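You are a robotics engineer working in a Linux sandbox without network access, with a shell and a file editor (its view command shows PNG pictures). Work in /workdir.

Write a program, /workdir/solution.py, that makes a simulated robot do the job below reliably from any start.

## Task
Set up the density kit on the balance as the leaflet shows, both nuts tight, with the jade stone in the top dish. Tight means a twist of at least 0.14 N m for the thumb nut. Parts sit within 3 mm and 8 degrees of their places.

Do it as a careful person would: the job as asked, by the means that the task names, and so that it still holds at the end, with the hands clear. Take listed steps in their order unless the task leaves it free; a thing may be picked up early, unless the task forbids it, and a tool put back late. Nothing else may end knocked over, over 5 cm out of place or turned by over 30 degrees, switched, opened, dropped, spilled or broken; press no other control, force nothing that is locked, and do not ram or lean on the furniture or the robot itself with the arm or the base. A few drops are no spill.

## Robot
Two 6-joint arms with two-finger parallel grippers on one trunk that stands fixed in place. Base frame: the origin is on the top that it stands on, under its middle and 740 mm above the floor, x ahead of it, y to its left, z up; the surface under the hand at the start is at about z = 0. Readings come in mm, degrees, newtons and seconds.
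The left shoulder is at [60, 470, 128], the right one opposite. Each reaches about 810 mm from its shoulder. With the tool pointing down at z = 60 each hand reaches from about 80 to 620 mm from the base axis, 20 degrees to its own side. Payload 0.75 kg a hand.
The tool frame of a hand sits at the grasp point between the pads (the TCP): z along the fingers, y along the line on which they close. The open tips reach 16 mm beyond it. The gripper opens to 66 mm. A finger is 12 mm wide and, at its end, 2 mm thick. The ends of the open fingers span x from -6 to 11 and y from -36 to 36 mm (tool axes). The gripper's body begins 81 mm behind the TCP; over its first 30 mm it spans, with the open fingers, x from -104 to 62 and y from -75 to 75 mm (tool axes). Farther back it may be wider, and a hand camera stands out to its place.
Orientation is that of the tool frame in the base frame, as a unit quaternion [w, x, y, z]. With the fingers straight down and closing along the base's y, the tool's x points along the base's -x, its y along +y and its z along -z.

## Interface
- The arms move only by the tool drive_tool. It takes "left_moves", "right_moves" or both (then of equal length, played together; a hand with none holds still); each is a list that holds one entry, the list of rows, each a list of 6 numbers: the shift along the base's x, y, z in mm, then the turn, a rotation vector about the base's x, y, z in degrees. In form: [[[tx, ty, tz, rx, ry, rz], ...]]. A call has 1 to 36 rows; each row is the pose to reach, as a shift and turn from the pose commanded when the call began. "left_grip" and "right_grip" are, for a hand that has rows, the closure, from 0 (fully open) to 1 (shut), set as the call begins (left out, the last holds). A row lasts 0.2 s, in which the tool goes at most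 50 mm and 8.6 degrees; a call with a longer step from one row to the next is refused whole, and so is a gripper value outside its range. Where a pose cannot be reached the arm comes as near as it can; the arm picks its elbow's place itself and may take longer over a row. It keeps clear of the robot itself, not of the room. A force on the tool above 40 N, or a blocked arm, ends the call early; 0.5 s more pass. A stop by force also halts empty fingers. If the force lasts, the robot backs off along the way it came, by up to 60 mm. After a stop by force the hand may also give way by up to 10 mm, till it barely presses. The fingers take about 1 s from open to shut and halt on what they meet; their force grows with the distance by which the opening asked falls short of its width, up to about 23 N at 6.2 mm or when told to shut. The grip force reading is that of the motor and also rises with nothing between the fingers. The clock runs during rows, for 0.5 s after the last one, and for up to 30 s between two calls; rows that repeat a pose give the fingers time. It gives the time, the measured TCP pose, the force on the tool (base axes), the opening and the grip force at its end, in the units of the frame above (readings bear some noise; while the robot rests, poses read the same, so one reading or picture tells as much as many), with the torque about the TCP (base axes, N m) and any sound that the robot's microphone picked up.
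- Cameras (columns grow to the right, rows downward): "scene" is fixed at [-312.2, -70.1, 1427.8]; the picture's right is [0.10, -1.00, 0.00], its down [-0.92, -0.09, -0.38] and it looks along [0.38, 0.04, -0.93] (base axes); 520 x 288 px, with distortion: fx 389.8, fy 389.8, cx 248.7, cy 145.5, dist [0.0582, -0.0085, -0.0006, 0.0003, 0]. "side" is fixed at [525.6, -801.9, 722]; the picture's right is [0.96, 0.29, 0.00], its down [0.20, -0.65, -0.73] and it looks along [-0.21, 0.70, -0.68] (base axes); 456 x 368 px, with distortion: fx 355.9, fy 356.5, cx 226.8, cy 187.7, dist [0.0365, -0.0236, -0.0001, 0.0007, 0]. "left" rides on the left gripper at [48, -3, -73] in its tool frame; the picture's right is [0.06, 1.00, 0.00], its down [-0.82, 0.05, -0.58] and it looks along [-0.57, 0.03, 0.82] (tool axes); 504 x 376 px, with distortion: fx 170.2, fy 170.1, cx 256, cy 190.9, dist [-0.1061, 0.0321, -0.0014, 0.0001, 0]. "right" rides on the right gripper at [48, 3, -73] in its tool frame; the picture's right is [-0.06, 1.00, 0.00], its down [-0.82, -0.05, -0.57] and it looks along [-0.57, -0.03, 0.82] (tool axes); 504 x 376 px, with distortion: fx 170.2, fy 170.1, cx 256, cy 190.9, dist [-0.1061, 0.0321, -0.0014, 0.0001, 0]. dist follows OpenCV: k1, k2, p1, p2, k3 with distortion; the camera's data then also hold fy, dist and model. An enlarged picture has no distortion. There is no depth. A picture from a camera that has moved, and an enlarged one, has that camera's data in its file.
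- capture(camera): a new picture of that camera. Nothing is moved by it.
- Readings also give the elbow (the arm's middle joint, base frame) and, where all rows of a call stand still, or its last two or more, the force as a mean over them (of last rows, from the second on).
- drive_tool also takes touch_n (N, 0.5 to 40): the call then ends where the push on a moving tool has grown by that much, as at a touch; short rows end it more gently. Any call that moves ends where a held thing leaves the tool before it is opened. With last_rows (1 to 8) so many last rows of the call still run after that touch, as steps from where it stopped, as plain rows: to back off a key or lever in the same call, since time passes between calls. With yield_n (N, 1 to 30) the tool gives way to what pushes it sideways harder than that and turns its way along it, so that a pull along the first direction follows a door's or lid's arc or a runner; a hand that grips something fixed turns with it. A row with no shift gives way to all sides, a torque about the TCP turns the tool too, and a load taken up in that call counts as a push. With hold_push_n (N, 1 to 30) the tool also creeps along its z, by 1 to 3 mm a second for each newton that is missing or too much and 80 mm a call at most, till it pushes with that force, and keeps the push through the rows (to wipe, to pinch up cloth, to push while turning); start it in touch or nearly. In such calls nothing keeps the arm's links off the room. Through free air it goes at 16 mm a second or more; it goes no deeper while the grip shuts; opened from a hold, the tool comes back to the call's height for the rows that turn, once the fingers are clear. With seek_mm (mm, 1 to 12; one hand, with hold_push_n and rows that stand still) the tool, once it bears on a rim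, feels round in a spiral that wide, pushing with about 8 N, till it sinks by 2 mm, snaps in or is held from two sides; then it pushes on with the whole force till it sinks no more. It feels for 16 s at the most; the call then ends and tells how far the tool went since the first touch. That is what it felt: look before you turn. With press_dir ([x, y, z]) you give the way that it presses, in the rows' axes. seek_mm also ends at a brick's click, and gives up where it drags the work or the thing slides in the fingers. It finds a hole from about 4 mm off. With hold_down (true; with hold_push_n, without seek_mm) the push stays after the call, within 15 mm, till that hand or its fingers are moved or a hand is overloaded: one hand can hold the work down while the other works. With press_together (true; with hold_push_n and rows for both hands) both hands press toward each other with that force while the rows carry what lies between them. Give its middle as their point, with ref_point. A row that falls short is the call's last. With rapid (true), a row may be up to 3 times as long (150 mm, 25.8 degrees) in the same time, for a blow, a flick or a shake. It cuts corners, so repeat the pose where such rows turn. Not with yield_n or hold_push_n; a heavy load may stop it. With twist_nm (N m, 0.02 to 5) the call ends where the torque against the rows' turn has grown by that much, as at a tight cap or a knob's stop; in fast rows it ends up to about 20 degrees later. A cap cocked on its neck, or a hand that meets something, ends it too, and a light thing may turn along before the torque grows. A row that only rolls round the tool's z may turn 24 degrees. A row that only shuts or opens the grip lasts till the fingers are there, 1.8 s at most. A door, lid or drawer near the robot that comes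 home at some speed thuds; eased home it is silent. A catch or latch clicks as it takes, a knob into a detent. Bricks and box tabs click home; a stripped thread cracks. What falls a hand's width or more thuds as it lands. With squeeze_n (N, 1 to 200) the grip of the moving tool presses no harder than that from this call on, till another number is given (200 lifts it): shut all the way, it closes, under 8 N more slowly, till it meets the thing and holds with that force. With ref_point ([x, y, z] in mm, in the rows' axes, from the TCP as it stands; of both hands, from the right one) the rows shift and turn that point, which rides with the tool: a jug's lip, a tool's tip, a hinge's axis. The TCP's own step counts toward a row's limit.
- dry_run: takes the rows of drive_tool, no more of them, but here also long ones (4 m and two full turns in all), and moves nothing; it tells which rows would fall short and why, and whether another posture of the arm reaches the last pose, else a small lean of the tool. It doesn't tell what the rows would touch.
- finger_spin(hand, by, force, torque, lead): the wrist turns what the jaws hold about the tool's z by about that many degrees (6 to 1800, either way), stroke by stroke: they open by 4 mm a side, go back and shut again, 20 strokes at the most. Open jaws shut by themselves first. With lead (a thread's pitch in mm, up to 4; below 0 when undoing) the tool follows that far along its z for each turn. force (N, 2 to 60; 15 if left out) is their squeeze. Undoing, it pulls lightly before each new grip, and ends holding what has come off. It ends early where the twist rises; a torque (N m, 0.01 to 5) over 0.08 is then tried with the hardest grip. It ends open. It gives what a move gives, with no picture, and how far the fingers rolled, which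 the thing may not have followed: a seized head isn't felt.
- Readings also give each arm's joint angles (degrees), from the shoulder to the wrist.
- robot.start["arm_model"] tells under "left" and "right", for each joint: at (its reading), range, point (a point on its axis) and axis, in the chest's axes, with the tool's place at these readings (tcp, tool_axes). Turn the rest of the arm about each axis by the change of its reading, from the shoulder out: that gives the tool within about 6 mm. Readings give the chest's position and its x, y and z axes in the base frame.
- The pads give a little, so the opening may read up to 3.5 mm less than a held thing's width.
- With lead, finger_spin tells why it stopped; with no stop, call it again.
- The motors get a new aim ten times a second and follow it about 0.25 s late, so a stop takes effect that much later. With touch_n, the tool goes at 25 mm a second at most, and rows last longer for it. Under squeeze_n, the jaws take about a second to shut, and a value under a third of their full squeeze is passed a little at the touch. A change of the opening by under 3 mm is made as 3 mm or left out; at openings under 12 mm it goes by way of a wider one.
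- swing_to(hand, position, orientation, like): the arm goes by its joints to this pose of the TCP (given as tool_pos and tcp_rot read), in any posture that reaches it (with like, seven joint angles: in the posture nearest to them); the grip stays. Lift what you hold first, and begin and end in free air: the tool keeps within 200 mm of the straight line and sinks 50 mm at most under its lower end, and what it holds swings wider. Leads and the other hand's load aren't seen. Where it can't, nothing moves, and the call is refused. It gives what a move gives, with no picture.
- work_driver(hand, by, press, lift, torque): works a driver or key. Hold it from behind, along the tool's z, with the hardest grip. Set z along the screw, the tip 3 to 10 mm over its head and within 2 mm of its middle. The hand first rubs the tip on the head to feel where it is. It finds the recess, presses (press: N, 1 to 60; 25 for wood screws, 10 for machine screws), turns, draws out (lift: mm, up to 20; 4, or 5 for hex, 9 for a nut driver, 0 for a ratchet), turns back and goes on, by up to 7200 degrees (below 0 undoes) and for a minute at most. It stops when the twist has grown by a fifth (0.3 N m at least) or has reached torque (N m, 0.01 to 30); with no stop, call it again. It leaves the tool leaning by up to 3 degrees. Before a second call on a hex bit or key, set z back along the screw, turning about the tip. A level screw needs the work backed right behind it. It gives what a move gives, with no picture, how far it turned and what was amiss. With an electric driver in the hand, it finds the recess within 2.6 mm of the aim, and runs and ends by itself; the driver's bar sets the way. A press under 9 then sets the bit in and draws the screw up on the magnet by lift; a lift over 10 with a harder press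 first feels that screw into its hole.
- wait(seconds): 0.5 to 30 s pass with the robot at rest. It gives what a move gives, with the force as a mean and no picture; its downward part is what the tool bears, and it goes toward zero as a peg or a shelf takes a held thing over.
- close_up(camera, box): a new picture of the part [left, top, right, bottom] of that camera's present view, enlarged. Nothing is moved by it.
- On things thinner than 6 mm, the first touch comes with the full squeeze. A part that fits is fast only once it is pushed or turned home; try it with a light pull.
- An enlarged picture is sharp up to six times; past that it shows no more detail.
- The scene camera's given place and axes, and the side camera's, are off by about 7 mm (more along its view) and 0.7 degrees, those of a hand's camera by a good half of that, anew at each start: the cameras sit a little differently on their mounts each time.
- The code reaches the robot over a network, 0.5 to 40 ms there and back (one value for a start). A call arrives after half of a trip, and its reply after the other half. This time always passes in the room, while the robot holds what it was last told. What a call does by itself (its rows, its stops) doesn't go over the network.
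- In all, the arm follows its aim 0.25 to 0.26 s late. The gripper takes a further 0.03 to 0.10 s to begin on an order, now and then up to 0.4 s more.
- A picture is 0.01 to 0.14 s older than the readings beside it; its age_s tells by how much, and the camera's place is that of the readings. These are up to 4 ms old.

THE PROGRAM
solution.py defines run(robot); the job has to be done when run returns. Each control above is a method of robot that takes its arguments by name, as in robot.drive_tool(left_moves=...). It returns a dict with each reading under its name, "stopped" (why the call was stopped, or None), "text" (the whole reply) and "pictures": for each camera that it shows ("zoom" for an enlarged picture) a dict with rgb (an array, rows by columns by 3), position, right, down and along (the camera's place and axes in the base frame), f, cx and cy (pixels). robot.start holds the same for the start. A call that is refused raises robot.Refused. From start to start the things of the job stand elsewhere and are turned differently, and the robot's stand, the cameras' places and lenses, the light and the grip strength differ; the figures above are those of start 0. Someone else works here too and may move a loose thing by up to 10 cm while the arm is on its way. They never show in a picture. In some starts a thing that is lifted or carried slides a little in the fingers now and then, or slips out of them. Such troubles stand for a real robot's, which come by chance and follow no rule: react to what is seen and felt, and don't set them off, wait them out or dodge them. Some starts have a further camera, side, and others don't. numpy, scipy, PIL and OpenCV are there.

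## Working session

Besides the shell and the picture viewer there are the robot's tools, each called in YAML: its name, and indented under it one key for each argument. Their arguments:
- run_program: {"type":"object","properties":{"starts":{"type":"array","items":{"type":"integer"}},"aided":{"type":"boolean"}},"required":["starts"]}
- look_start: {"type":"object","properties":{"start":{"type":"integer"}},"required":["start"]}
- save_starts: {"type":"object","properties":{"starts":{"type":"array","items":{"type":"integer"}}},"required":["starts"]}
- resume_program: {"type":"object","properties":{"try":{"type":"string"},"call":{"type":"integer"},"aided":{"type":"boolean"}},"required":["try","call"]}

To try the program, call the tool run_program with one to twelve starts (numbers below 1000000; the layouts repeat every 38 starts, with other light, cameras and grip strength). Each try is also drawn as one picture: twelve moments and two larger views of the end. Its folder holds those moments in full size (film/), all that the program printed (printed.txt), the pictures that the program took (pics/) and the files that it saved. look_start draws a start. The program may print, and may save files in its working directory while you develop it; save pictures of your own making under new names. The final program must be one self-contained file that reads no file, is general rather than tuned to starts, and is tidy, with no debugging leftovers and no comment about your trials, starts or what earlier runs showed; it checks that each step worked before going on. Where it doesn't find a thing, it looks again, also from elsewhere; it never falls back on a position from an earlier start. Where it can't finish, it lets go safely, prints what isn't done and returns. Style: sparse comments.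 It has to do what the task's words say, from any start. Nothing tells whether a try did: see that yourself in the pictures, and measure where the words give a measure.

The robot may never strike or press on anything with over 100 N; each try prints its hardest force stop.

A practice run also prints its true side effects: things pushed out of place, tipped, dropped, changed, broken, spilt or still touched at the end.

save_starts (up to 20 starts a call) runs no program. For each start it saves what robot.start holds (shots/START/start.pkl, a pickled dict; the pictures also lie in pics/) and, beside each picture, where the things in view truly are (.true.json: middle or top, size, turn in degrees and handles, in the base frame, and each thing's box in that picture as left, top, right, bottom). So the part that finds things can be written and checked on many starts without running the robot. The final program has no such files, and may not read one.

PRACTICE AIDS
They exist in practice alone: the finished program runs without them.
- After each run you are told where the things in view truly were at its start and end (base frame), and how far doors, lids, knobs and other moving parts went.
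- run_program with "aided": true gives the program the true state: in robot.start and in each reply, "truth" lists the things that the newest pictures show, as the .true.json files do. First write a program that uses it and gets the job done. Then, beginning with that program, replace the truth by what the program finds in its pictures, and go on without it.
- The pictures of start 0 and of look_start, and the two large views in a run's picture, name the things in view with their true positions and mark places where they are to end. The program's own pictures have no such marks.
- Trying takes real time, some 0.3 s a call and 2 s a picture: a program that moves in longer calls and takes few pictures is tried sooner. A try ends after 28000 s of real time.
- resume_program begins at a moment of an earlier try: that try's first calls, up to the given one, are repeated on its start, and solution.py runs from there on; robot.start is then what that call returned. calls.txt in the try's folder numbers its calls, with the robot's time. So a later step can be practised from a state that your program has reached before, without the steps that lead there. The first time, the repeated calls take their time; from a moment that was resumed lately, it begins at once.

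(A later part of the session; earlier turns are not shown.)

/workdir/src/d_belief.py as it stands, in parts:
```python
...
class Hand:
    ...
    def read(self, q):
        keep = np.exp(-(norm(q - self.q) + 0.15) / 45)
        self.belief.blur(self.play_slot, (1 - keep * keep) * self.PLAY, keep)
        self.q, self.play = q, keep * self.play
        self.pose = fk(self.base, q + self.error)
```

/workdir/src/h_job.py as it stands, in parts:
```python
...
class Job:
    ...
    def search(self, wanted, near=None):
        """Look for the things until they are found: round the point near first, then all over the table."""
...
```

```bash
cd /workdir && cat src/e_arm.py; cat dev_tail.py; cat build.py main_a.py
```

```text
# ---------------------------------------------------------------- driving the soft arms
class Trouble(Exception):
    pass


def gravity(base, q):
    """The torques (N m) that the arm's own weight puts on its joints."""
    F = chain(base, q)
    torque = np.zeros(6)
    for k, centre, mass in ((1, (30, 0, 210), 0.8), (2, (0, 0, 105), 0.32), (3, (0, 0, -50), 0.41),
                            (4, (0, 0, 45), 0.12), (5, (-12, 0, 100), 0.75)):
        for j in range(1, k + 1):
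            (x, y, _), axis = apply(F[k], centre) - F[j][:3, 3], F[j][:3, (2, 1, 1, 2, 1, 2)[j]]
            torque[j] += 0.00981 * mass * (x * axis[1] - y * axis[0])
    return torque


class Lag:
    """How far each joint's aim has to lead it, learnt from every free move.

    Each joint has a constant, a sag, friction, friction under load and a passing drift. The last six numbers tell how
    far the pose that the robot holds as commanded lies off the one reckoned here."""
    DRIFT = np.array([0.09, 0.1, 0.13, 0.1, 0.12, 0.1])
    OFFSET = np.arange(30, 36)

    def __init__(self, base, q):
        self.base = base
        self.x = np.r_[0.05, 0, 0.17, 0, 0, 0, -0.186, 0.64, 0.072, 0, -0.05, -0.06, 0.125, 0.08, 0,
                       0, -0.4, 0.1, 0, 0, -0.05, -0.55, 0.18, 0, 0, 0, 0, 0.11, 0, 0, np.zeros(6)]
        sags = 0, 0.025, 0.025, 0.15, 0.2, 0
        self.P = spread(*np.ravel([(0.05, s, 0.08, s / 2, d) for s, d in zip(sags, self.DRIFT)]), *np.zeros(6))
        self.restart(q, 2)

    def terms(self, q, way):
        H, K = np.zeros((6, 36)), np.linalg.pinv(jacobian(self.base, q), 1e-3)
        for j, load in enumerate(gravity(self.base, q)):
            H[j, 5 * j:5 * j + 5] = 1, load, way[j], way[j] * abs(load), 1
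        H[:, 30:] = -np.c_[K[:, :3], K[:, 3:] @ fk(self.base, q)[:3, :3]]
        return H

    def lead(self, q, way):
        return self.terms(q, way) @ self.x

    def fade(self, index, keep, sigma):
        self.x[index] *= keep
        self.P[index] *= keep
        self.P[:, index] *= keep
        self.P[index, index] += np.square(sigma)

    def learn(self, q, way, seen):
        miss = jacobian(self.base, q) @ (seen - self.lead(q, way))
        if norm(miss[:3]) > 7 or norm(miss[3:]) > 2.5:
            self.fade(self.OFFSET, 1, np.repeat([norm(miss[:3]), norm(miss[3:])], 3) / 2)
        self.fade(np.arange(4, 30, 5), 0.7, 0.71 * self.DRIFT)
        self.fade(np.arange(0, 30, 5), 0.99, 0.012)
        for h, lag in zip(self.terms(q, way)[way != 0], seen[way != 0]):
            doubt = h @ self.P @ h + 0.11 ** 2
            doubt = max(doubt, (lag - h @ self.x) ** 2 / 9)
            gain = self.P @ h / doubt
            self.x += gain * (lag - h @ self.x)
            self.P -= np.outer(gain, h @ self.P)

    def restart(self, q, doubt=1):
        """At the start and after a stop, the robot takes the measured pose and half of the sag as commanded."""
        self.fade(self.OFFSET, 0, doubt * np.array([1.5, 1.5, 2, 0.3, 0.3, 0.3]))
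        sag = jacobian(self.base, q) @ self.lead(q, np.zeros(6))
        self.x[self.OFFSET] = np.r_[sag[:3], sag[3:] @ fk(self.base, q)[:3, :3]] / 2


class Arm:
    def __init__(self, robot, belief, side):
        self.robot, self.side, self.sign = robot, side, 1 if side == 'left' else -1
        self.base = np.array([60, 470 * self.sign, 128.0])
        self.reply, self.width = robot.start, robot.start[side + '_grip_width']
        self.aim = self.read_pose(robot.start)
        self.hand = Hand(belief, self.base, ik(self.base, self.aim))
        self.lag, self.known = Lag(self.base, self.hand.q), False
        self.held, self.held_width, self.unseen, self.misses = None, 52.0, 0, []
        self.wide = Picture(robot.start['pictures'][side])
        self.camera = Node(belief, self.hand, inv(self.aim) @ self.wide.given, spread(3, 3, 6, 0.4, 0.4, 0.4))

    def read_pose(self, reply):
        return from_quat(reply[self.side + '_tool_pos'], reply[self.side + '_tcp_rot'])

    @property
    def q(self):
        """The joints' true angles, as far as they are known."""
        return self.hand.q + self.hand.error

    def take(self, reply):
        if self.side + '_tool_pos' not in reply:
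            return
        self.reply, self.width = reply, reply[self.side + '_grip_width']
        coarse = np.array(reply[self.side + '_joint angles'])[[0, 1, 3, 4, 5, 6]]
        coarse[[0, 3, 5]] *= -self.sign
        q = ik(self.base, self.read_pose(reply), coarse)
        self.hand.read(coarse if q is None else q)

    @property
    def gripping(self):
        return self.width > 0.6 * self.held_width

    @property
    def twist(self):
        """The torque (N m) with which the held thing resists a clockwise turn about the vertical."""
        z = self.hand.pose[:3, 2]
        return float(z @ self.reply[self.side + '_torque'] / z[2])

    def joints(self, T):
        return ik(self.base, T, self.q)

    def aim_for(self, q, way):
        read = q - self.hand.error
        read = read + self.lag.lead(read, way)
        read[2] = max(read[2], 17)
        return fk(self.base, np.clip(read, Q_LOW, Q_HIGH))

    def send(self, aims, **options):
        """Play the commanded poses, in as few calls as the tool allows; gives the reason for a stop."""
        aims = list(aims)
        for _ in range(40):
            rows, last = [], np.zeros(6)
            while aims and len(rows) < 36 and norm(last[3:]) < 140:
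                row = diff(aims[0], self.aim)
                share = max(norm(row[:3] - last[:3]) / 48, norm(row[3:] - last[3:]) / 8.3)
                if share > 1:
                    row = last + (row - last) / np.ceil(share)
                else:
                    aims.pop(0)
                rows.append(row)
                last = row
            reply = self.robot.drive_tool(**{self.side + '_moves': [np.round(rows, 4).tolist()]}, **options)
            self.aim = moved(self.aim, last)
            self.take(reply)
            if reply['stopped']:
                self.aim = self.read_pose(reply)
                self.lag.restart(self.hand.q)
                return reply['stopped']
            if 'out of reach' in reply['text']:
                self.lag.fade(Lag.OFFSET, 1, (5, 5, 5, 1, 1, 1))
            if not aims:
                break
        return None

    def meets_itself(self, T):
        """Whether the robot would hold the tool back from the pose T near the arm's own foot or the mast."""
        out = min(((T[:3, 3] - foot) * (1, 1, 0) for foot in (self.base, np.zeros(3))), key=norm)
        if norm(out) > 235 or T[2, 3] > 125:
            return False
        high, low = (ik(self.base, pose(-5 * unit(out)) @ raised(T, height)) for height in (120, -2))
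        if high is None or low is None:
            return True
        path = [*np.linspace(self.q, high, 7)[1:], (high + low) / 2, low]
        rows = [diff(self.aim_for(q, np.zeros(6)), self.aim).tolist() for q in path]
        short = re.search(r'fall short: rows? ([\d, ]+)', self.robot.dry_run(**{self.side + '_moves': [rows]})['text'])
        return bool(short) and str(len(rows)) in re.findall(r'\d+', short[1])

    def follow(self, path, pace=1.0, free=True, rest=2, **options):
        """Run through the true joint angles of the path, leading each joint by its lag."""
        path = np.array([self.q] + list(path))
        poses = [fk(self.base, q) for q in path]
        steps = [diff(b, a) for a, b in zip(poses, poses[1:])]
        length = np.r_[0, np.cumsum([max(norm(d[:3]) / 36, norm(d[3:]) / 7.2, np.abs(dq).max() / 7.2, 1e-6) / pace
                                     for d, dq in zip(steps, np.diff(path, axis=0))])]
        n = max(1, int(np.ceil(length[-1] + min(length[-1], 2.5) - 0.3)))
        speed = np.minimum(np.minimum(np.arange(n) + 1.0, 0.7 * (n - np.arange(n))), 3)
        at = np.r_[0, np.cumsum(speed)] / speed.sum() * length[-1]
        points = np.array([np.interp(at, length, column) for column in path.T]).T
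        idle = np.ptp(path, axis=0) < 0.04
        aims, way = [], np.zeros(6)
        for before, q in zip(points, points[1:]):
            way = np.where(idle, 0, np.where(np.abs(q - before) > 0.002, np.sign(q - before), way))
            if not aims:
                aims.append(self.aim_for(before, 0.6 * way))
            aims.append(self.aim_for(q, way))
        return self.arrive(aims + aims[-1:] * rest, way * (np.abs(path[-1] - path[0]) > 0.3) * free, **options)

    def arrive(self, aims, way, **options):
        stopped = self.send(aims, **options)
        q = self.hand.q
        if way.any() and not stopped:
            self.lag.learn(q, way, ik(self.base, self.aim, q) - q)
        return stopped

    def hop(self, T, rise, free=True):
        """Up and down again onto the pose T, so that each joint comes in from the same side every time."""
        high, low = self.line(raised(T, rise))[-1], self.line(T)[-1]
        way = np.where(low - high < -0.05, -1.0, 1.0)
        back = high - way * np.maximum(np.array([0.3, 0, 0, 0.5, 0.3, 0.5]) - np.abs(low - high), 0)
        down = [self.aim_for(high + share * (low - high), way) for share in (0, 0, 0.35, 0.65, 0.87, 1, 1)]
        return self.arrive([self.aim_for(back, -way)] * 3 + down, way * free)

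    def line(self, T, start=None):
        """Joint angles along the straight way of the tool to the pose T."""
        start = self.hand.pose if start is None else start
        d = diff(T, start)
        n = int(max(norm(d[:3]) / 12, norm(d[3:]) / 5)) + 1
        path = [self.joints(moved(start, d * (i + 1) / n)) for i in range(n)]
        if any(q is None for q in path):
            raise Trouble('the %s arm does not reach that far' % self.side)
        return path

    def relax(self):
        """Take the push off whatever the tool bears on."""
        self.send([self.aim_for(self.q, np.zeros(6))] * 2)

    def grip(self, width, squeeze=200):
        self.send([self.aim], **{self.side + '_grip': float(np.clip(1 - width / 66, 0, 1))}, squeeze_n=squeeze)

    @property
    def parts(self):
        return gripper(self.hand.pose, self.width)


# ================================================================ DEV ONLY
import pickle, time, traceback, os, sys
np.set_printoptions(precision=2, suppress=True, linewidth=200)
class Recorder:
    def __init__(s, robot, n0=0):
        s.robot, s.start, s.n, s.log, s.clock = robot, robot.start, n0, [], 0
        s.Refused = getattr(robot, 'Refused', Exception)
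    def __getattr__(s, name):
        def call(**k):
            r = getattr(s.robot, name)(**k); s.n += 1; s.clock = r.get('clock', s.clock)
            s.log.append((s.n, name, k, {a: b for a, b in r.items() if a not in ('pictures',)}))
            if r.get('stopped'): say('STOPPED', r['stopped'])
            if 'sound' in r.get('text', '') or 'heard' in r.get('text', ''): say('SOUND', [l for l in r['text'].split('\n') if 'sound' in l or 'heard' in l])
            return r
        return call
REC = None; OUT = None; T0 = time.time()
def say(*a):
    if OUT: print('%4d %5.0f' % (REC.n, time.time() - T0), *a, file=OUT, flush=True)
JOBKEYS = ('ready', 'inspected')
def save_state(job, path, extra=None):
    nodes = job.belief.nodes; ix = lambda n: None if n is None else nodes.index(n)
    st = dict(P=job.belief.P, n=REC.n, extra=extra, placed={k: ix(t) for k, t in job.placed.items()}, nodes=[], arms=[], job={k: getattr(job, k) for k in JOBKEYS}, last=job.arms.index(job.last))
    for n in nodes:
        st['nodes'].append({k: (ix(v) if k == 'parent' else v) for k, v in vars(n).items() if k in ('parent', 'local', 'located', 'fell', 'turned', 'firm', 'q', 'offset', 'play') })
    for a in job.arms: st['arms'].append(dict(x=a.lag.x, P=a.lag.P, held=ix(a.held), plain={k: getattr(a, k) for k in ('aim', 'width', 'known', 'held_width', 'unseen', 'reply') if k != 'reply'}))
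    pickle.dump(st, open(path, 'wb'))
def load_state(job, path):
    st = pickle.load(open(path, 'rb')); nodes = job.belief.nodes; job.belief.P = st['P']
    for n, d in zip(nodes, st['nodes']):
        for k, v in d.items(): k != 'tight' and setattr(n, k, (None if v is None else nodes[v]) if k == 'parent' else v)
    for a, d in zip(job.arms, st['arms']):
        a.lag.x, a.lag.P, a.held = d['x'], d['P'], None if d['held'] is None else nodes[d['held']]; vars(a).update(d['plain'])
        a.hand.nudge(np.zeros(len(st['P'])))
    job.placed = {k: nodes[i] for k, i in st['placed'].items()}; vars(job).update(st['job']); job.last = job.arms[st['last']]
    return st
def truth_pose(t):
    c = np.array(t['centre'], float); n = t['name']
    if n == 'density balance': return shift(c[0], c[1]) @ rz(t['yaw']) @ shift(y=20)
    if n == 'leaflet': return shift(c[0], c[1]) @ rz(t['yaw']) @ shift(y=-96)
    if n == 'thermometer post': return None
    return shift(c[0], c[1], t['foot_top_z'][0]) @ rz(t['yaw'])
NAMES = {'density balance': 'balance', 'dust collar': 'collar', 'weighing frame': 'frame', 'counterweight': 'weight', 'beaker bridge': 'bridge', 'small beaker': 'beaker', 'thermometer post': 'post', 'thermometer': 'thermometer', 'cross bar': 'bar', 'basket hanger': 'hanger', 'weighing dish': 'dish', 'jade stone': 'jade', 'thumb nut': 'nut', 'parts holder': 'holder', 'leaflet': 'leaflet'}
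def post_poses(t):
    c = np.array(t['centre'], float); up = t['foot_top_z'][1] > 20
    rests = [rx(90)] if up else [rx(90) @ rz(90), rx(90) @ rz(-90)]
    return [pose([c[0], c[1], 17.3 if up else 4.9]) @ rz(t['yaw'] + a) @ R @ shift(0, -13.3, -39) for R in rests for a in (0, 90, 180, 270)]
def set_truth(job, truth, post=0):
    for t in truth:
        name = NAMES[t['name']]; th = next((x for x in job.things if x.name == name and not x.located), None)
        if th is None: continue
        T = post_poses(t)[post] if name == 'post' else truth_pose(t)
        A = adjoint(inv(T) @ pose(T[:3, 3]))
        th.put(None, T, A @ (spread(2, 2, 0, 0, 0, 2 if th.kind.period else .1) + FLAT * (30 if name == 'post' else 1)) @ A.T); th.located = True
SHOW = {'n': None}
def flush_show():
    if SHOW['n'] is not None: cv2.imwrite('v/%04d.jpg' % SHOW['n'], SHOW['im'], [1, 88]); SHOW['n'] = None
def hook(job):
    os.makedirs('v', exist_ok=True); os.makedirs('m', exist_ok=True)
    measure = job.eyes.measure
    def m(node, group, pic, owner, screens, wider=0):
        T_before, doubt = node.pose, job.belief.doubt(node, owner.camera)
        f = measure(node, group, pic, owner, screens, wider); name = getattr(node, 'name', 'fingers'); shape = group[0][0]
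        if sys._getframe(2).f_code.co_name == 'catch_up' or sys._getframe(1).f_code.co_name == 'catch_up':
            SHOW['cu'] = SHOW.get('cu', [])[-1:] + [f]
            a = SHOW['cu'][0]
            if np.ndim(wider) and f and f.count > 25 and f.score > max(GOOD_FIT, a.score + .04 if a and a.odd < 25 else 0): say('    CATCH UP %s %.2f -> %.2f n%d' % (name, a.score if a else 0, f.score, f.count), untwist(inv(T_before) @ f.T))
            return f
        if SHOW['n'] != REC.n:
            flush_show(); SHOW.update(n=REC.n, im=cv2.resize(cv2.cvtColor(pic.rgb, cv2.COLOR_RGB2BGR), None, fx=1.5, fy=1.5), k=0, recs=[])
            cv2.putText(SHOW['im'], '%d %s' % (REC.n, owner.side), (4, 16), 0, .55, (0, 0, 255), 1, cv2.LINE_AA)
        if f and f.count >= 14:
            C = inv(owner.camera.pose); o = outline(pic, shape, C @ f.T, [(s, C @ S) for s, S in screens], 6)
            col = [(0, 0, 255), (0, 255, 0), (255, 255, 0), (255, 0, 255), (0, 255, 255)][SHOW['k'] % 5]; SHOW['k'] += 1
            for u in o.u: cv2.circle(SHOW['im'], tuple(int(round(a)) for a in ((u + .5) * 1.5 - .5) * 8), 6, col, -1, cv2.LINE_AA, 3)
            cv2.putText(SHOW['im'], '%s %.2f n%d odd%.0f' % (name, f.score, f.count, f.odd), (4, 16 + 16 * SHOW['k']), 0, .45, col, 1, cv2.LINE_AA)
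            say('    fit %s%s %.2f n%d odd %.1f' % (name, '', f.score, f.count, f.odd), untwist(inv(T_before) @ f.T))
            SHOW['recs'].append(dict(name=name, T=C @ f.T, T0=C @ T_before, doubt=doubt, score=f.score, count=f.count, odd=f.odd, held=getattr(owner, 'held', None) is node))
            st = dict(recs=SHOW['recs'], side=owner.side, cam=dict(f=pic.f[0], fy=pic.f[1], cx=pic.c[0], cy=pic.c[1], dist=pic.dist), C=owner.camera.pose,
                      things=[(t.name, C @ t.pose) for t in job.things if t.found], hands=[(a.side, C @ a.hand.pose, a.width) for a in job.arms])
            pickle.dump(st, open('m/%04d.pkl' % REC.n, 'wb'))
        return f
    job.eyes.measure = m
    def wrap_(name, before=None, after=None):
        fn = getattr(job, name, None)
        if fn is None: return
        def w(*a, **k):
            if before: say(name, before(*a, **k))
            r = fn(*a, **k)
            if after and after(r, *a, **k): say(name + '>', after(r, *a, **k))
            return r
        setattr(job, name, w)
    def rel(arm, base, seat, s):
        miss, h = job.stance(arm.held, base, seat, s); T = inv(seat) @ arm.held.on(base); sd = np.sqrt(np.diag(job.belief.doubt(arm.held, base)))
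        return 'miss %s h %.1f yaw %.1f tilt %.1f sd %s F %s%s' % (miss[:2], h, miss[5], angle(T[:3, 2], UP), sd[:3].round(1), arm.reply[arm.side + '_force'], ' UNSEEN' * bool(arm.unseen))
    tilt = lambda T: 'tilt %.0f' % angle(T[:3, 2], -UP)
    wrap_('pick', lambda arm, thing, G, width, lift, *a: '%s %s %s q %s' % (arm.side, thing.name, tilt(thing.pose @ G), ik(arm.base, thing.pose @ G).round(0)))
    wrap_('close_on', lambda arm, thing, G, width: untwist(inv(G) @ inv(thing.pose) @ arm.hand.pose), lambda r, arm, thing, G, width: 'width %.1f' % arm.width)
    wrap_('sink', None, lambda r, arm, *a: '%.1f' % r)
    wrap_('insert', lambda arm, base, seat, s, *a: '%s %s q %s' % (arm.side, s.name, ik(arm.base, base.pose @ seat @ inv(arm.held.local)).round(0)))
    wrap_('see_seat', None, lambda r, arm, base, seat, s, *a, **k: '%s%s' % (rel(arm, base, seat, s), '' if r else ' NOKIT'))
    wrap_('lose', lambda t, *a: t.name); wrap_('stow', lambda arm: arm.held.name); wrap_('look_at', None, lambda r, p, d, *a: '%s %s d%.0f' % (r and r.side, np.round(p), d)); wrap_('examine', lambda t: t.name); wrap_('find_again', lambda arm, t: t.name); wrap_('regrip', lambda *a: '')
    wrap_('confirm', None, lambda r, arm, t, s, *a: '%s %s' % (t.name, untwist(inv(job.seat_of(s)[1]) @ t.on(job.seat_of(s)[0])).round(1)))
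    adopt, search, attempt, advance = job.eyes.adopt, job.eyes.search, job.attempt, job.advance
    def adopt_(t, f, owner): adopt(t, f, owner); say('  FOUND', t.name, owner.side, '%.2f' % f.worth, t.middle.round(0), 'yaw %.0f lean %.0f' % (yaw_of(t.pose), angle(t.pose[:3, 2], UP)))
    def search_(owner, area, *a): search(owner, area, *a); say('searched', owner.side, 'missing', [t.name for t in job.things if not t.found])
    def attempt_(action):
        def act():
            try: action()
            except Exception as e:
                tb = traceback.extract_tb(sys.exc_info()[2]); say('TROUBLE', repr(e)[:170], '<'.join(f.name for f in tb[::-1] if f.name not in ('w', 'act', 'moving', 'advance_')))
                if not isinstance(e, Trouble): say(traceback.format_exc())
                raise
        return attempt(act)
    def advance_():
        todo = job.left_to_do(); tag = '%d_%d' % (todo[0] if todo else 14, REC.n)
        if job.ready: checkpoint(job, tag); say('=== STEP', (todo[0], STEPS[todo[0]].name) if todo else 'inspect', 'clock', REC.clock)
        if job.ready and todo and todo[0] >= STOP_AT: job.inspected = True; return
        advance()
    job.eyes.adopt, job.eyes.search, job.attempt, job.advance = adopt_, search_, attempt_, advance_
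    wrap_('put_down', lambda arm, X: X[:3, 3]); wrap_('hand_over', lambda arm, X, *a: X[:3, 3])
    def after_settle(r, arm, goal, point, *a, **k):
        return '%s %s' % (r, np.r_[apply(arm.hand.pose, point) - apply(goal, point), diff(arm.hand.pose, goal)[3:]])
    wrap_('settle', None, after_settle)
    wrap_('learn_arm', None, lambda r, arm: 'offsets %s sd %s' % (arm.hand.offset, np.sqrt(np.diag(job.belief.P)[arm.hand.slot])))
    wrap_('swivel', None, lambda r, arm, X, H, a, b, **k: '%.0f..%.0f went %.0f twist %.2f w %.1f F %s grip %s' % (a, b, r, arm.twist, arm.width, arm.reply[arm.side + '_force'], arm.reply[arm.side + '_finger_force']))
    wrap_('see_kit', None, lambda r, arm, *a: 'frame %s' % untwist(inv(STEPS[1].seat) @ job.the('frame').on(job.the('balance')) @ rz(180 * (abs(yaw_of(job.the('frame').local)) > 90))) if 1 in job.placed and not arm.held else '')
    job.wrap_, job.rel = wrap_, rel
def begin(robot):
    """Sets up the recorder and the job, from a checkpoint where RESUME names one."""
    global REC, OUT
    OUT = open('log.txt', 'w'); REC = Recorder(robot)
    if RESUME:
        REC.start = pickle.load(open(os.path.dirname(RESUME) + '/start.pkl', 'rb'))
    pickle.dump(REC.start, open('start.pkl', 'wb'))
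    job = Job(REC); st = None
    if RESUME:
        st = load_state(job, RESUME); REC.n = st['n']
    hook(job)
    return job, st
def finish():
    flush_show(); pickle.dump(REC.log, open('calls.pkl', 'wb')); say('END clock', REC.clock, 'cpu %.0f' % time.process_time())
def checkpoint(job, tag, extra=None):
    save_state(job, 'ck_%s.pkl' % tag, extra); say('CHECKPOINT', tag, 'call', REC.n)
STOP_AT = 99
import sys,glob
def core(): return ''.join(open(f).read() for f in sorted(glob.glob('/workdir/src/*.py')))
if __name__=='__main__':
    if sys.argv[1]=='final': src=core()
    else:
        res=repr('/workdir/runs/'+sys.argv[2]) if len(sys.argv)>2 and sys.argv[2]!='-' else 'None'
        src='import faulthandler; faulthandler.dump_traceback_later(9000, exit=True)\n'+core()+open('dev_tail.py').read()+f'\nRESUME={res}\nARGS={sys.argv[3:]!r}\n'+open(sys.argv[1]).read()
    compile(src,'solution.py','exec'); open('/workdir/solution.py','w').write(src); print('built',len(src.split('\n')),'lines')

def run(robot):
    global STOP_AT
    job, st = begin(robot)
    if ARGS: STOP_AT = int(ARGS[0]) or 99
    try:
        job.work()
    except Exception:
        say(traceback.format_exc()); print(traceback.format_exc()[-300:])
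    print('left', job.left_to_do(), 'clock', REC.clock)
    finish()
```

```bash
cd /workdir && cat src/g_eyes.py src/c_models.py
```

```text
# ---------------------------------------------------------------- seeing
GOOD_FIT = 0.4
FLAT = spread(0, 0, 0.3, 0.15, 0.15, 0)
TABLE, FAR_SIDE = ((-20, -540), (620, 540)), ((380, -260), (720, 260))
TIERS = (('balance',), ('leaflet', 'holder'), ('frame', 'bridge', 'bar', 'beaker'),
         ('hanger', 'thermometer', 'post', 'collar', 'dish', 'jade', 'weight', 'nut'))
PLACES = np.mgrid[30:571:30, -510:511:30, 5:6].reshape(3, -1).T


def colour_doubt(name, light, red, blue):
    """How much the colour, given as logarithms against what is round the thing, speaks against its name."""
    if name in ('bar', 'collar'):
        return 0.25 * (light > -0.2)
    if name in ('jade', 'bridge'):
        return 0.45 * (red > -0.25)
    if name in ('nut', 'post', 'frame', 'hanger'):
        return 0.2 * (max(abs(red), abs(blue)) > 0.22 or light < -0.4)
    if name in ('weight', 'dish'):
        return 0.2 * (red < -0.25 or blue > -0.35 and light < 0.1)
    return 0


def corners(T, xs, ys, zs):
    return apply(T, [(x, y, z) for x in xs for y in ys for z in zs])


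def bounds(thing, margin=0.0):
    low, high = thing.shape.skin()[1:]
    return corners(thing.pose, *zip(low - margin, high + margin))


class Eyes:
    def __init__(self, robot, belief, arms, things):
        self.robot, self.belief, self.arms, self.things = robot, belief, arms, things
        self.hands = [arm.hand for arm in arms]
        self.wide = Picture(robot.start['pictures']['scene'])
        self.camera, self.side = Node(belief, None, self.wide.given, spread(7, 7, 14, 0.7, 0.7, 0.7)), 'scene'
        self.duds, self.unseen = [], np.ones(len(PLACES))

    def picture(self, owner, points=None):
        """A picture from the camera of an arm or of the scene, enlarged round the points if they are given."""
        wide, box = owner.wide, None
        if points is not None:
            size = np.array([wide.w, wide.h], float)
            u = np.clip(wide.project(apply(inv(owner.camera.pose), points)), 0, size)
            share = max(((u.max(0) - u.min(0) + 8) / size).max(), 1 / 6)
            corner = np.clip((u.max(0) + u.min(0) - share * size) / 2, 0, (1 - share) * size)
            box = np.r_[corner, corner + share * size].tolist() if share < 0.8 else None
        reply = self.robot.close_up(camera=owner.side, box=box) if box else self.robot.capture(camera=owner.side)
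        if owner in self.arms:
            owner.take(reply)
        return Picture(reply['pictures']['zoom' if box else owner.side])

    def mosaic(self, owner, area):
        """Enlarged pictures of an area of the table, joined into one with about a pixel to the millimetre."""
        size = np.array([owner.wide.w, owner.wide.h], float)
        P = apply(inv(owner.camera.pose), corners(np.eye(4), *zip(*area), (0, 60)))
        u = np.clip(owner.wide.project(P), 0.06 * size * (owner in self.arms), size - 0.06 * size * (owner in self.arms))
        tile = size / np.clip(np.linalg.norm(P, axis=1).mean() / owner.wide.f[0], 2, 6)
        low = np.minimum(u.min(0), size - tile)
        high = np.maximum(u.max(0) - tile, low)
        xs, ys = (np.linspace(a, b, int(np.ceil((b - a) / (0.88 * t))) + 1) for a, b, t in zip(low, high, tile))
        boxes = [np.r_[x, y, (x, y) + tile].tolist() for x in xs for y in ys]
        return Picture(stitch([self.robot.close_up(camera=owner.side, box=box)['pictures']['zoom'] for box in boxes]))

    def screens(self, owner, skip=()):
        """What may stand in the camera's way. A held thing may seem to dip into what it bears on."""
        give = 2.5 * any(t.parent in self.hands for t in skip)
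        out = [(t.shape, raised(t.pose, -give)) for t in self.things if t.found and t not in skip]
        for arm in self.arms:
            out += arm.parts[arm is owner:]
        return out

    def measure(self, node, group, pic, owner, screens, wider=0):
        cov = 2 * self.belief.doubt(node, owner.camera) + spread(0.3, 0.3, 0.3, 0.2, 0.2, 0.2) + wider
        found = fit([(pic, owner.camera.pose, screens)], group, node.pose, cov)
        if found:
            found.pull = (found.H + np.linalg.inv(cov)) @ untwist(inv(node.pose) @ found.T)
        return found

    def accept(self, node, found, owner):
        """Take in a fit, trusting it no further than the shapes are right."""
        to_eye = inv(node.pose) @ owner.camera.pose[:, 3]
        model = spread(0.05, 0.05, 0.05, 0.06, 0.06, 0.06)
        model[:3, :3] += 0.003 ** 2 * np.outer(to_eye[:3], to_eye[:3])
        cap = np.linalg.inv(np.eye(6) + found.H @ model)
        self.belief.learn(self.belief.between(node, owner.camera), cap @ found.H, cap @ found.pull)

    def catch_up(self, thing, pic, owner, wider):
        """Follow the thing, with all that rides on it, if it fits clearly better elsewhere within the range wider."""
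        members = [thing] + [t for t in self.things if t.found and t.rides_on(thing)]
        group, screens = [(t.shape, t.on(thing)) for t in members], self.screens(owner, members)
        near, far = (self.measure(thing, group, pic, owner, screens, w) for w in (0, wider))
        if far and far.count > 25 and far.score > max(GOOD_FIT, near.score + 0.04 if near and near.odd < 25 else 0):
            thing.loosen(wider)
            far.H = far.H / 2
            far.pull = far.pull / 2
            self.accept(thing, far, owner)

    def match(self, thing, pic, owner, wider=None):
        """Fit the thing in the picture: True, False, or None where too little of it shows."""
        if wider is not None:
            self.catch_up(thing, pic, owner, wider)
        found = self.measure(thing, [(thing.shape, np.eye(4))], pic, owner, self.screens(owner, [thing]))
        if found is None or found.count < 14:
            return None
        if found.score < GOOD_FIT or found.odd > 25:
            return False
        self.accept(thing, found, owner)
        C = inv(owner.camera.pose)
        still = [(t.shape, C @ t.pose) for t in self.things if t.found and t is not thing and t.parent not in self.hands]
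        pic.claim(outline(pic, thing.shape, C @ found.T, still))
        return True

    def calibrate(self, arm):
        """Find the camera's place on the hand from the fingers in its picture."""
        found = self.measure(arm.hand, [(fingertips_shape(arm.width), np.eye(4))], self.picture(arm), arm, [])
        if found and found.score > 0.5:
            self.accept(arm.hand, found, arm)
            return True
        return False

    def hidden(self, points, eye, more=()):
        """Which of the points the large things keep from the eye."""
        out = np.zeros(len(points), bool)
        large = [(t.shape, t.pose) for t in self.things if t.found and t.middle[2] > 15]
        for shape, T in large + [(s, np.eye(4)) for s in ROOM[2:]] + list(more):
            out |= shape.hides(apply(inv(T), points), apply(inv(T), eye), -8)
        return out

    def sees(self, arm, T, points):
        """Which of the points the hand's camera has in plain view from the tool's pose T."""
        C = T @ arm.camera.local
        P = apply(inv(C), points)
        near = (P[:, 2] > 40) & (np.linalg.norm(P, axis=1) < 520) & arm.wide.inside(arm.wide.project(P), 45)
        return near & ~self.hidden(points, C[:3, 3], gripper(T, 66)[1:])

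    def expect(self, near):
        """Begin a search anew, with the odds on the places near the point if one is given."""
        self.unseen = 1.0 - self.hidden(PLACES, np.array([300, 0, 9000]))
        if near is not None:
            self.unseen *= 1 + 60 * np.exp(-((PLACES - near)[:, :2] ** 2).sum(1) / 80 ** 2)

    def likeliest(self):
        """The part of the table that is most worth a look, and the odds of the places round it."""
        apart = np.linalg.norm(PLACES[:, None] - PLACES, axis=2)
        k = (np.exp(-(apart / 110) ** 2) @ self.unseen).argmax()
        odds = self.unseen * (apart[k] < 190)
        self.unseen[apart[k] < 100] *= 0.6
        return PLACES[k], odds

    def search(self, owner, area, close=None):
        """Look over an area of the table for all that is not found yet, the large things first.

        A picture close, if given, is an enlarged one of a small area."""
        pic, B = close or self.mosaic(owner, area), inv(owner.camera.pose)
        for tier in TIERS:
            lost = {t.name: t for t in sorted(self.things, key=lambda t: t.fell) if t.name in tier and not t.located}
            screens = self.screens(owner) + [(ROOM[3], np.eye(4))]
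            screens += [(FOREARM, chain(arm.base, arm.q)[2]) for arm in self.arms if arm is not owner]
            filled = pic.cover([(s, B @ T) for s, T in screens])
            free = 1 - cv2.dilate(filled, np.ones((5, 5), np.uint8))
            finds = [f for thing in lost.values() for f in self.spot(thing, pic, owner, area, screens, free)]
            for f in sorted(finds, key=lambda f: -f.worth):
                thing = next((t for t in self.things if t.name == f.name and not t.located), None)
                others = [(t.shape, t.pose) for t in self.things if t.found] + [(s, np.eye(4)) for s in ROOM[2:]]
                if thing and f.worth > 0.47:
                    flat = raised(f.flat, 1)
                    if all(gap(thing.shape, flat, s, T, 1) > -3 and norm((T - flat)[:3, 3]) > 15 for s, T in others):
                        self.adopt(thing, f, owner)
        within = ((PLACES[:, :2] > area[0]) & (PLACES[:, :2] < area[1])).all(1)
        if owner in self.arms:
            self.unseen[within & self.sees(owner, owner.hand.pose, PLACES)] *= 0.04
        else:
            self.unseen[within & ~self.hidden(PLACES, owner.camera.pose[:3, 3], screens[-8:])] *= 0.2

    def spot(self, thing, pic, owner, area, screens, free):
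        """Fits of that kind of thing on the table, each with its worth."""
        K, C = thing.kind, owner.camera.pose
        doubt = np.sqrt(np.diag(self.belief.doubt(owner.camera)))
        depth, lean = np.clip(2 * doubt[:3].max(), 4, 12), np.clip(doubt[3:].max(), 0.8, 4)
        for rest in K.rests + K.falls * thing.fell:
            period = K.period if abs(rest[2, 2]) > 0.99 else 360
            within, yaws = (FAR_SIDE, (-120, -60)) if thing.name == 'leaflet' else (area, (0, period))
            poses, step, turn_step = scan(pic, C, K.shape, rest, yaws, within, free, 5 if period else 8)
            cov = spread(step / 2 + 3, step / 2 + 3, depth, lean, lean, turn_step / 1.5 if period else 0.01)
            for T in poses:
                f = fit([(pic, C, screens)], [(K.shape, np.eye(4))], T, about(T, pose(T[:3, 3]), cov), 2)
                if f and f.count > 11:
                    upright = f.T @ inv(rest)
                    f.name, f.period, f.flat = thing.name, period, shift(*upright[:2, 3]) @ rz(yaw_of(upright)) @ rest
                    f.worth = self.worth(f, pic, C, free)
                    yield f

    def worth(self, f, pic, C, free):
        """A fit's score, less where it is much hidden, has the wrong colour or has led astray before."""
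        shape, T = KINDS[f.name].shape, inv(C) @ f.T
        shown = f.count / max(len(outline(pic, shape, T).w), 1)
        worth = f.score - 0.004 * f.odd - max(0, 0.6 - shown) - 0.1 * (not pic.inside(pic.project(T[:3, 3])))
        worth -= 0.12 * sum(name == f.name and norm(p - f.flat[:3, 3]) < 15 for name, p in self.duds)
        body, k = pic.cover([(shape, T)]), int(6 * pic.f[0] / norm(T[:3, 3]))
        near, far = (cv2.dilate(body, np.ones((n * k + 1,) * 2, np.uint8)) for n in (2, 4))
        masks = [m * free > 0 for m in (cv2.erode(body, np.ones((3, 3), np.uint8)), far - near)]
        if min(m.sum() for m in masks) < 4:
            return worth - 0.15
        r, g, b = np.subtract(*[np.median(np.log(pic.rgb[m] + 8.0), axis=0) for m in masks])
        return worth - colour_doubt(f.name, (r + g + b) / 3, r - g, b - g)

    def adopt(self, thing, f, owner):
        cov = spread(60, 60, 0, 0, 0, 20 if f.period else 0.1) + FLAT * (100 if thing.fell else 30 if thing.name == 'post' else 1)
        thing.put(None, f.flat, about(f.flat, pose(f.flat[:3, 3]), cov))
        thing.located, f.pull = True, f.H @ untwist(inv(f.flat) @ f.T)
        self.accept(thing, f, owner)


# ---------------------------------------------------------------- the kit (origins at the feet)
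def turned(*profile, clear=False, **more):
    s = Shape(clear)
    s.lathe(profile, **more)
    return s


def rectangle(x, y, z, a, b=None):
    return [(x + i * a, y + j * (b or a), z) for i, j in ((-1, -1), (1, -1), (1, 1), (-1, 1))]


def balance_shape():
    """The origin lies under the pin and the display faces -y."""
    s = Shape()
    knee, low = np.array([-74, 41.5]), np.array([-112, 19.6])
    s.hull([(x, y, z) for x in (-100, 100) for y, z in ((72, 3.8), (72, 41.5), knee, low, (-112, 3.8))])
    for y in (-58, 58):
        s.loop(rectangle(0, y, 41.5, 20.5, 4.6))
    s.lathe([(9, 41.5), (9, 52), (8, 53), (0, 53)])
    s.hull([p for a, z in ((6, 53), (6, 62.8), (4.8, 64)) for p in rectangle(0, 0, z, a)])
    d = unit(low - knee)
    s.loop([(x, *(knee + t * d)) for x, t in ((-90, 3.7), (90, 3.7), (90, 38.5), (-90, 38.5))], (0, d[1], -d[0]))
    return s


def frame_shape():
    s = Shape()
    for k in (-1, 1):
        s.box((k * 10.9, k * 92), (-8.8, 8.8), (0, 12), keep=lambda a, b: max(abs(a[0]), abs(b[0])) > 20)
        s.lathe([(5, 12), (5, 128.6), (4.6, 129), (2.4, 129), (2.4, 150.3), (1.7, 151), (0, 151)], shift(k * 50))
        s.lathe([(3.5, 12), (3.5, 22), (2.5, 23), (0, 23)], shift(k * 79.7))
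        for z, n in ((0, (0, -1)), (12, (0, 1))):
            s.circle(rz(90 - 90 * k), 14, z, (1, 0), n, arc=(39, 141))
    s.rod(14, 0, 12)
    s.loop(rectangle(0, 0, 12, 6.2))
    return s


def bridge_shape():
    s = Shape()
    s.box((-20, 20), (-54.3, 54.3), (34.2, 39), keep=lambda a, b: a[1] != b[1])
    for k in (-1, 1):
        s.box((-20, 20), (k * 54.3, k * 62), (0, 39), keep=lambda a, b: max(abs(a[1]), abs(b[1])) > 60 or min(a[2], b[2]) < 1)
        s.lathe([(8.8, 39), (8.8, 55), (0, 55)], shift(0, k * 43.1))
        s.loop(rectangle(0, k * 43.1, 55, 4.2))
    s.lathe([(31, 34.2), (31, 45), (28, 45), (27, 44), (27, 39)], skip=(4,))
    return s


def post_shape():
    s = Shape()
    s.box((-4, 4), (-4, 4), (0, 78), keep=lambda a, b: not (a[1] == b[1] == 4 and a[2] == b[2] == 78))
    s.box((-4, 4), (4, 21.1), (70, 78), keep=lambda a, b: a[1] != b[1])
    s.lathe([(5.6, 70), (5.6, 78), (3.3, 78), (3.3, 70)], shift(0, 25), skip=(3,))
    return s


def bar_shape():
    s = Shape()
    s.box((-64, 64), (-16, 16), (0, 10))
    for x, r in ((-50, 2.9), (0, 11.6), (50, 2.9)):
        s.circle(shift(x), r, 10)
    return s


def hanger_shape():
    s = turned((15, 102), (15, 111.5), (14.5, 112), (4, 112), (4, 118), (3, 119), (0, 119))
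    s.lathe([(11, 95.2), (11, 102)], skip=(1,))
    s.lathe([(9.08, -0.2), (9.08, 6.3), (7.5, 6.3), (7.5, 2)], skip=(3,))
    s.lathe([(1.5, 2), (1.5, 94), (0, 94)], skip=(0, 1))
    return s


def thermometer_shape():
    s = turned((0, 0), (0.85, 0.17), (1.57, 0.65), (2.05, 1.37), (2.22, 2.22), (2.22, 68), (4.93, 68), (4.93, 83),
               (3.95, 84), (0, 84), skip=(5,), smooth=(1, 2, 3, 4))
    s.circle(np.eye(4), 2.22, 10.4, (1, 0), w=0.7)
    return s


def holder_shape():
    s = Shape()
    s.box((-85, 85), (-30, 30), (0, 19.6))
    s.box((-30, 85), (18.5, 30), (19.6, 120.5))
    s.box((-30, 85), (-26, 30), (120.5, 128))
    s.loop(rectangle(-64.2, -10, 19.6, 4.4))
    for x, r in ((52, 11.6), (-5, 3.3)):
        s.circle(shift(x, -6), r, 128, w=0.5)
    return s


def leaflet_shape():
    """The origin lies under the middle of the lower edge and the sheet leans back along +y."""
    s = Shape()
    s.hull([(x, y, z) for x in (-210, 210) for y, z in ((0, 0), (170, 265), (193, 0))], w=0)
    sheet = shift(z=1) @ rx(57.2)
    for x, y, a, b in ((0, 157, 210, 157), (160.2, 44.5, 36.2, 33)):
        s.loop(apply(sheet, rectangle(x, y, 0, a, b)), sheet[:3, 2])
    rules = [((x, 7, 0), (x, 266, 0)) for x in np.linspace(-120.3, 120.3, 4)]
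    for ends in rules + [((-200, y, 0), (200, y, 0)) for y in (93, 180)]:
        s.line(*apply(sheet, ends), sheet[:3, 2], w=0.5)
    return s


def gripper_shapes():
    body = Shape()
    for xs, y, zs in (((-27, 27), 75, (-115, -81)), ((-35, 32), 32, (-215, -115)), ((-106, -30), 24, (-135, -80)),
                      ((27, 66), 17, (-102, -62))):
        body.box(xs, (-y, y), zs, w=0)
    cuts = ((-1.5, 9.5, 2, 16.1), (-7, 12.5, 10, 0), (-22, 24, 40, -48), (-22, 24, 42, -81))
    fingers = {k: Shape() for k in (-1, 1)}
    for k, finger in fingers.items():
        finger.hull([(x, k * y, z) for x0, x1, thick, z in cuts for x in (x0, x1) for y in (0, thick)], w=0)
    return body, fingers


def fingertips_shape(width):
    """The fingers' edges that the hand's camera sees, in the tool's frame."""
    s = Shape(clear=True)
    a, b = np.array([9.015, 0.132, 16.127]), np.array([-0.974, -0.142, 15.322])
    da, db = np.array([0.181, 0.496, -1]), np.array([-0.367, 0.103, -1])
    for k in (-1, 1):
        for ends in ((a + 0.06 * (b - a), b + 0.06 * (a - b)), (a + da / 2, a + 30 * da), (b + db / 2, b + 45 * db)):
            s.line(*((np.array(ends) + (0, width / 2, 0)) * (1, k, 1)), (1, 0, -1), (-1, 0, 1))
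    s.rod(1, -1, 0)
    return s


def room_shapes():
    """The table, the left wall, the wall ahead, the camera mast and the arms' feet."""
    table, mast, feet = Shape(), Shape(), Shape()
    table.box((-300, 900), (-800, 800), (-50, 0), w=0)
    walls = Shape()
    walls.box((-300, 900), (600, 700), (0, 900), w=0)
    walls.box((730, 900), (-800, 600), (0, 900), w=0)
    mast.rod(50, 0, 60)
    mast.rod(32, 60, 800)
    for y in (-470, 470):
        feet.rod(108, 0, 25, shift(60, y))
        feet.rod(72, 25, 170, shift(60, y))
    return table, walls, mast, feet


def grasp(point, floor, azimuth, tilt):
    """The tool's pose with the point between its pads and its tips at the height floor or above.

    The tool points toward the azimuth as it tilts, with its camera on the low side."""
    t = np.radians(abs(tilt))
    depth = np.clip((point[2] - floor - 5.5 * np.sin(t)) / np.cos(t), 2.6, 12)
    height = max(point[2], floor + 5.5 * np.sin(t) + depth * np.cos(t))
    return shift(point[0], point[1], height) @ rz(azimuth) @ ry(180 - tilt) @ shift(-4, 0, depth - 16)


TILTS = (-35, -20, -10, 0, 10, 20, 30, 40, 50)


def round_grips(width, height, floor, best=15, tilts=TILTS):
    return [(grasp((0, 0, height), floor, 0, t), width, ((t - best) / 35) ** 2) for t in tilts]


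def frame_grips():
    return [(grasp((50, 0, 116), 0, a + skew, t), 10, ((t - 10) / 35) ** 2 + abs(skew) / 20)
            for a in (-90, 90) for skew in (-25, 0, 25) for t in TILTS[:-1]]


def bridge_grips():
    return [(grasp((0, -43, 37), 26, a, t), 40, ((t - 15) / 35) ** 2 + (a < 0)) for a in (90, -90) for t in TILTS]


def bar_grips():
    return [(grasp((x, 0, 5), 1.5, 0, t), 32, ((t - 15) / 35) ** 2 + abs(x + 20) / 40)
            for x in (-20, 0) for t in TILTS]


def post_grips():
    """By the head, to stand the post up."""
    return [(grasp((0, 0, 68), 0, a, t), 8, ((t - 20) / 35) ** 2 + 2 * (a < 0)) for a in (90, -90) for t in TILTS]


def lying(shape, R):
    """The pose in which the shape, turned by R, lies on the table with its middle over the origin."""
    P = apply(R, shape.skin()[0])
    return pose(-np.r_[(P.min(0) + P.max(0))[:2] / 2, P[:, 2].min()]) @ R


def kind(shape, period, grips=(), falls=(), handles=(), rests=(np.eye(4),)):
    """A period of 0 marks a round thing, else it is the turn after which the thing looks the same.

    Falls are the turns in which it may lie after a fall. A lying thing is taken by a handle: a point, the axis along
    which the fingers close, a width and a cost. Those that cost 3 or more only serve to get it out of a corner."""
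    return SimpleNamespace(shape=shape, period=period, turns=[rz(a) for a in range(0, 360, period or 15)], grips=list(grips),
                           rests=list(rests), falls=[lying(shape, R) for R in falls], handles=handles)


def round_kind(shape, grips, falls, *handles, **more):
    return kind(shape, 0, grips, [ry(a) for a in falls], [((0, 0, z), 1, *rest) for z, *rest in handles], **more)


POST_RESTS = [shift(0, 39, 4) @ rx(90)] + [shift(12 * k, 39, 4) @ rx(88.8) @ rz(90 * k) for k in (-1, 1)]
POST_RESTS.append(shift(0, 39, 3.7) @ rx(69.2) @ rz(180))
POST_HANDLES = [((0, 0, z), axis, 8, cost) for z, cost in ((24, 0), (44, 1), (11, 3), (61, 3)) for axis in (0, 1)]
POST_HANDLES += [((0, 17, 74), axis, 8, 3) for axis in (0, 2)]
FRAME_HANDLES = [((0, 0, 6), 2, 12, 0)] + [((x, 0, 50), 0, 10, 2) for x in (-50, 50)]
BRIDGE_HANDLES = [((0, y * k, z), axis, width, cost) for k in (-1, 1)
                  for y, z, axis, width, cost in ((43, 37, 0, 40, 0), (43, 44.6, 2, 21, 1), (58, 20, 1, 8, 2))]

KINDS = {
    'balance': kind(balance_shape(), 360),
    'holder': kind(holder_shape(), 360),
    'leaflet': kind(leaflet_shape(), 360),
    'collar': round_kind(turned((20, 0), (20, 9), (9.6, 9), (9.6, 0)), round_grips(40, 4.5, 1.5), [90], (4.5, 40, 0)),
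    'frame': kind(frame_shape(), 180, frame_grips(), [rx(94.4)], FRAME_HANDLES),
    'weight': round_kind(turned((12, 0), (12, 12), (5, 12), (4, 11), (4, 0), skip=(4,)), round_grips(24, 6.5, 2),
                         [90], (7, 24, 0)),
    'bridge': kind(bridge_shape(), 180, bridge_grips(), [ry(72.2), rx(90), rx(180)], BRIDGE_HANDLES),
    'beaker': round_kind(turned((26, 0), (26, 70), (24, 70), clear=True), round_grips(52, 55, 0, 15, TILTS + (-5, 5, 15)),
                         [90, 180], (18, 52, 0)),
    'post': kind(post_shape(), 360, post_grips(), (), POST_HANDLES, POST_RESTS),
    'thermometer': round_kind(thermometer_shape(), round_grips(10, 77, 70.5, 25), [87.7],
                              (45, 4.4, 0), (25, 4.4, 1), (76, 10, 3), rests=()),
    'bar': kind(bar_shape(), 180, bar_grips(), [rx(90)], [((x, 0, 5), 2, 10, 0) for x in (-30, 30)]),
    'nut': round_kind(turned((7, 0), (7, 4), (11, 4), (11, 12.4), (10.4, 13), (2.85, 13), (2.85, 0), skip=(6,)),
                      round_grips(22, 8.5, 2.5, 0, (-10, 0, 6, 12, 18, 24, 30, 37)), [90, 180], (8, 22, 0)),
    'hanger': round_kind(hanger_shape(), round_grips(30, 107.5, 103.5, 25, TILTS + (58,)), [86.6],
                         (80, 3, 0), (65, 3, 2), (107, 30, 3), rests=()),
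    'dish': round_kind(turned((9.8, 0), (9.8, 7), (15.8, 8), (17, 9.2), (17, 16.4), (16.4, 17), (15.5, 17), (14, 15.5),
                              (14, 12), skip=(8,)), round_grips(34, 13, 6, 25, TILTS + (58,)), [52, 90, 180], (12, 34, 0)),
    'jade': round_kind(turned((10.5, 0), (10.5, 6), (9.2, 10), (6, 12.9), (0, 14), smooth=(1, 2, 3)),
                       round_grips(21, 6, 3.5, 5), [90, 180], (3.5, 21, 0)),
}
BODY, FINGERS = gripper_shapes()
ROOM = room_shapes()


def gripper(T, width):
    return [(BODY, T)] + [(FINGERS[k], T @ shift(y=k * width / 2)) for k in (-1, 1)]
```

```bash
cd /workdir && grep -n "class Thing" -A32 src/d_belief.py && cat ed.py && cat lg.sh
```

```text
86:class Thing(Node):
87-    def __init__(self, belief, name):
88-        super().__init__(belief, None, np.eye(4), np.eye(6))
89-        self.name, self.kind = name, KINDS[name]
90-        self.shape, self.located, self.fell, self.turned, self.firm = self.kind.shape, False, False, 0.0, 0
91-
92-    @property
93-    def tight(self):
94-        """Whether a nut has surely borne the full twist."""
95-        return self.firm > 1
96-
97-    @property
98-    def found(self):
99-        return self.located and (not isinstance(self.parent, Thing) or self.parent.found)
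100-
101-    @property
102-    def root(self):
103-        return self.parent.root if isinstance(self.parent, Thing) else self
104-
105-    @property
106-    def middle(self):
107-        return apply(self.pose, np.mean(self.shape.skin()[1:], axis=0))
108-
109-    def turns(self):
110-        """The turns about the vertical that leave it looking the same."""
111-        return self.kind.turns[:None if abs(self.pose[2, 2]) > 0.9 else 1]
112-
113-    def relabel(self, S):
114-        J = np.zeros((6, len(self.belief.P)))
115-        J[:, self.slot] = adjoint(inv(S))
116-        self.belief.rewrite(self.slot, J)
117-        self.local = self.local @ S
118-
def sub(f,a,b,n=1):
    f=f if '.' in f else __import__('glob').glob(f'/workdir/src/{f}_*.py')[0]
    s=open(f).read(); assert s.count(a)>=1,(f,a); open(f,'w').write(s.replace(a,b) if n==0 else s.replace(a,b,n))
def between(f,a,b,new):
    """Replace from the text a up to (not including) the text b."""
    f=f if '.' in f else __import__('glob').glob(f'/workdir/src/{f}_*.py')[0]
    s=open(f).read(); i=s.index(a); j=len(s) if b is None else s.index(b,i+1); open(f,'w').write(s[:i]+new+s[j:])
#!/bin/bash
# lg.sh run from to
grep -v "    fit" /workdir/runs/$1/log.txt | grep -E "^ *[0-9]+ +[0-9]+ " | awk -v a=$2 -v b=$3 '$1>=a && $1<=b' | grep -v CHECKPOINT | cut -c1-${4:-140}
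```

```bash
cd /workdir && ls runs | tail -30 && df -h /workdir | tail -1 && cat > tmp/streak.py <<'E'
import re,sys,glob
for d in sorted(glob.glob('/workdir/runs/016_*'))+sorted(glob.glob('/workdir/runs/015_*')):
    try: L=open(d+'/log.txt').read().split('\n')
    except: continue
    step=-1; streak={}; best={}
    for l in L:
        m=re.search(r"=== STEP \((\d+)",l)
        if m: step=int(m[1])
        m=re.search(r"fit (\w+) ([\d.-]+) n(\d+) odd ([\d.]+)",l)
        if m and step>3:
            n=m[1]; ok=float(m[2])>=.4 and float(m[4])<=25
            streak[n]=0 if ok else streak.get(n,0)+1
            best[n]=max(best.get(n,0),streak[n])
    print(d[-12:],{k:v for k,v in best.items() if v>1})
E
python3 tmp/streak.py
```

```text
015_start1
015_start10
015_start11
015_start12
015_start16
015_start18
015_start2
015_start5
015_start6
015_start7
015_start9
016_start12
016_start16
016_start3
016_start5
017_start3
018_start3
019_start3
020_start3
021_start3
022_start3
023_start3
024_start3
025_start16
026_start16
027_start16
028_start16
029_start16
030_start16
031_start16
/dev/vda        252G  4.9G   77G   6% /
/016_start12 {'beaker': 3, 'weight': 3}
/016_start16 {'beaker': 3, 'bar': 2}
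s/016_start3 {'beaker': 4, 'weight': 9, 'jade': 5}
s/016_start5 {}
s/015_start0 {'frame': 2, 'beaker': 3, 'nut': 2}
s/015_start1 {}
/015_start10 {}
/015_start11 {}
/015_start12 {}
/015_start16 {}
/015_start18 {'beaker': 4}
s/015_start2 {}
s/015_start5 {}
s/015_start6 {'beaker': 2, 'post': 3}
s/015_start7 {'bridge': 2, 'frame': 2}
s/015_start9 {}
```

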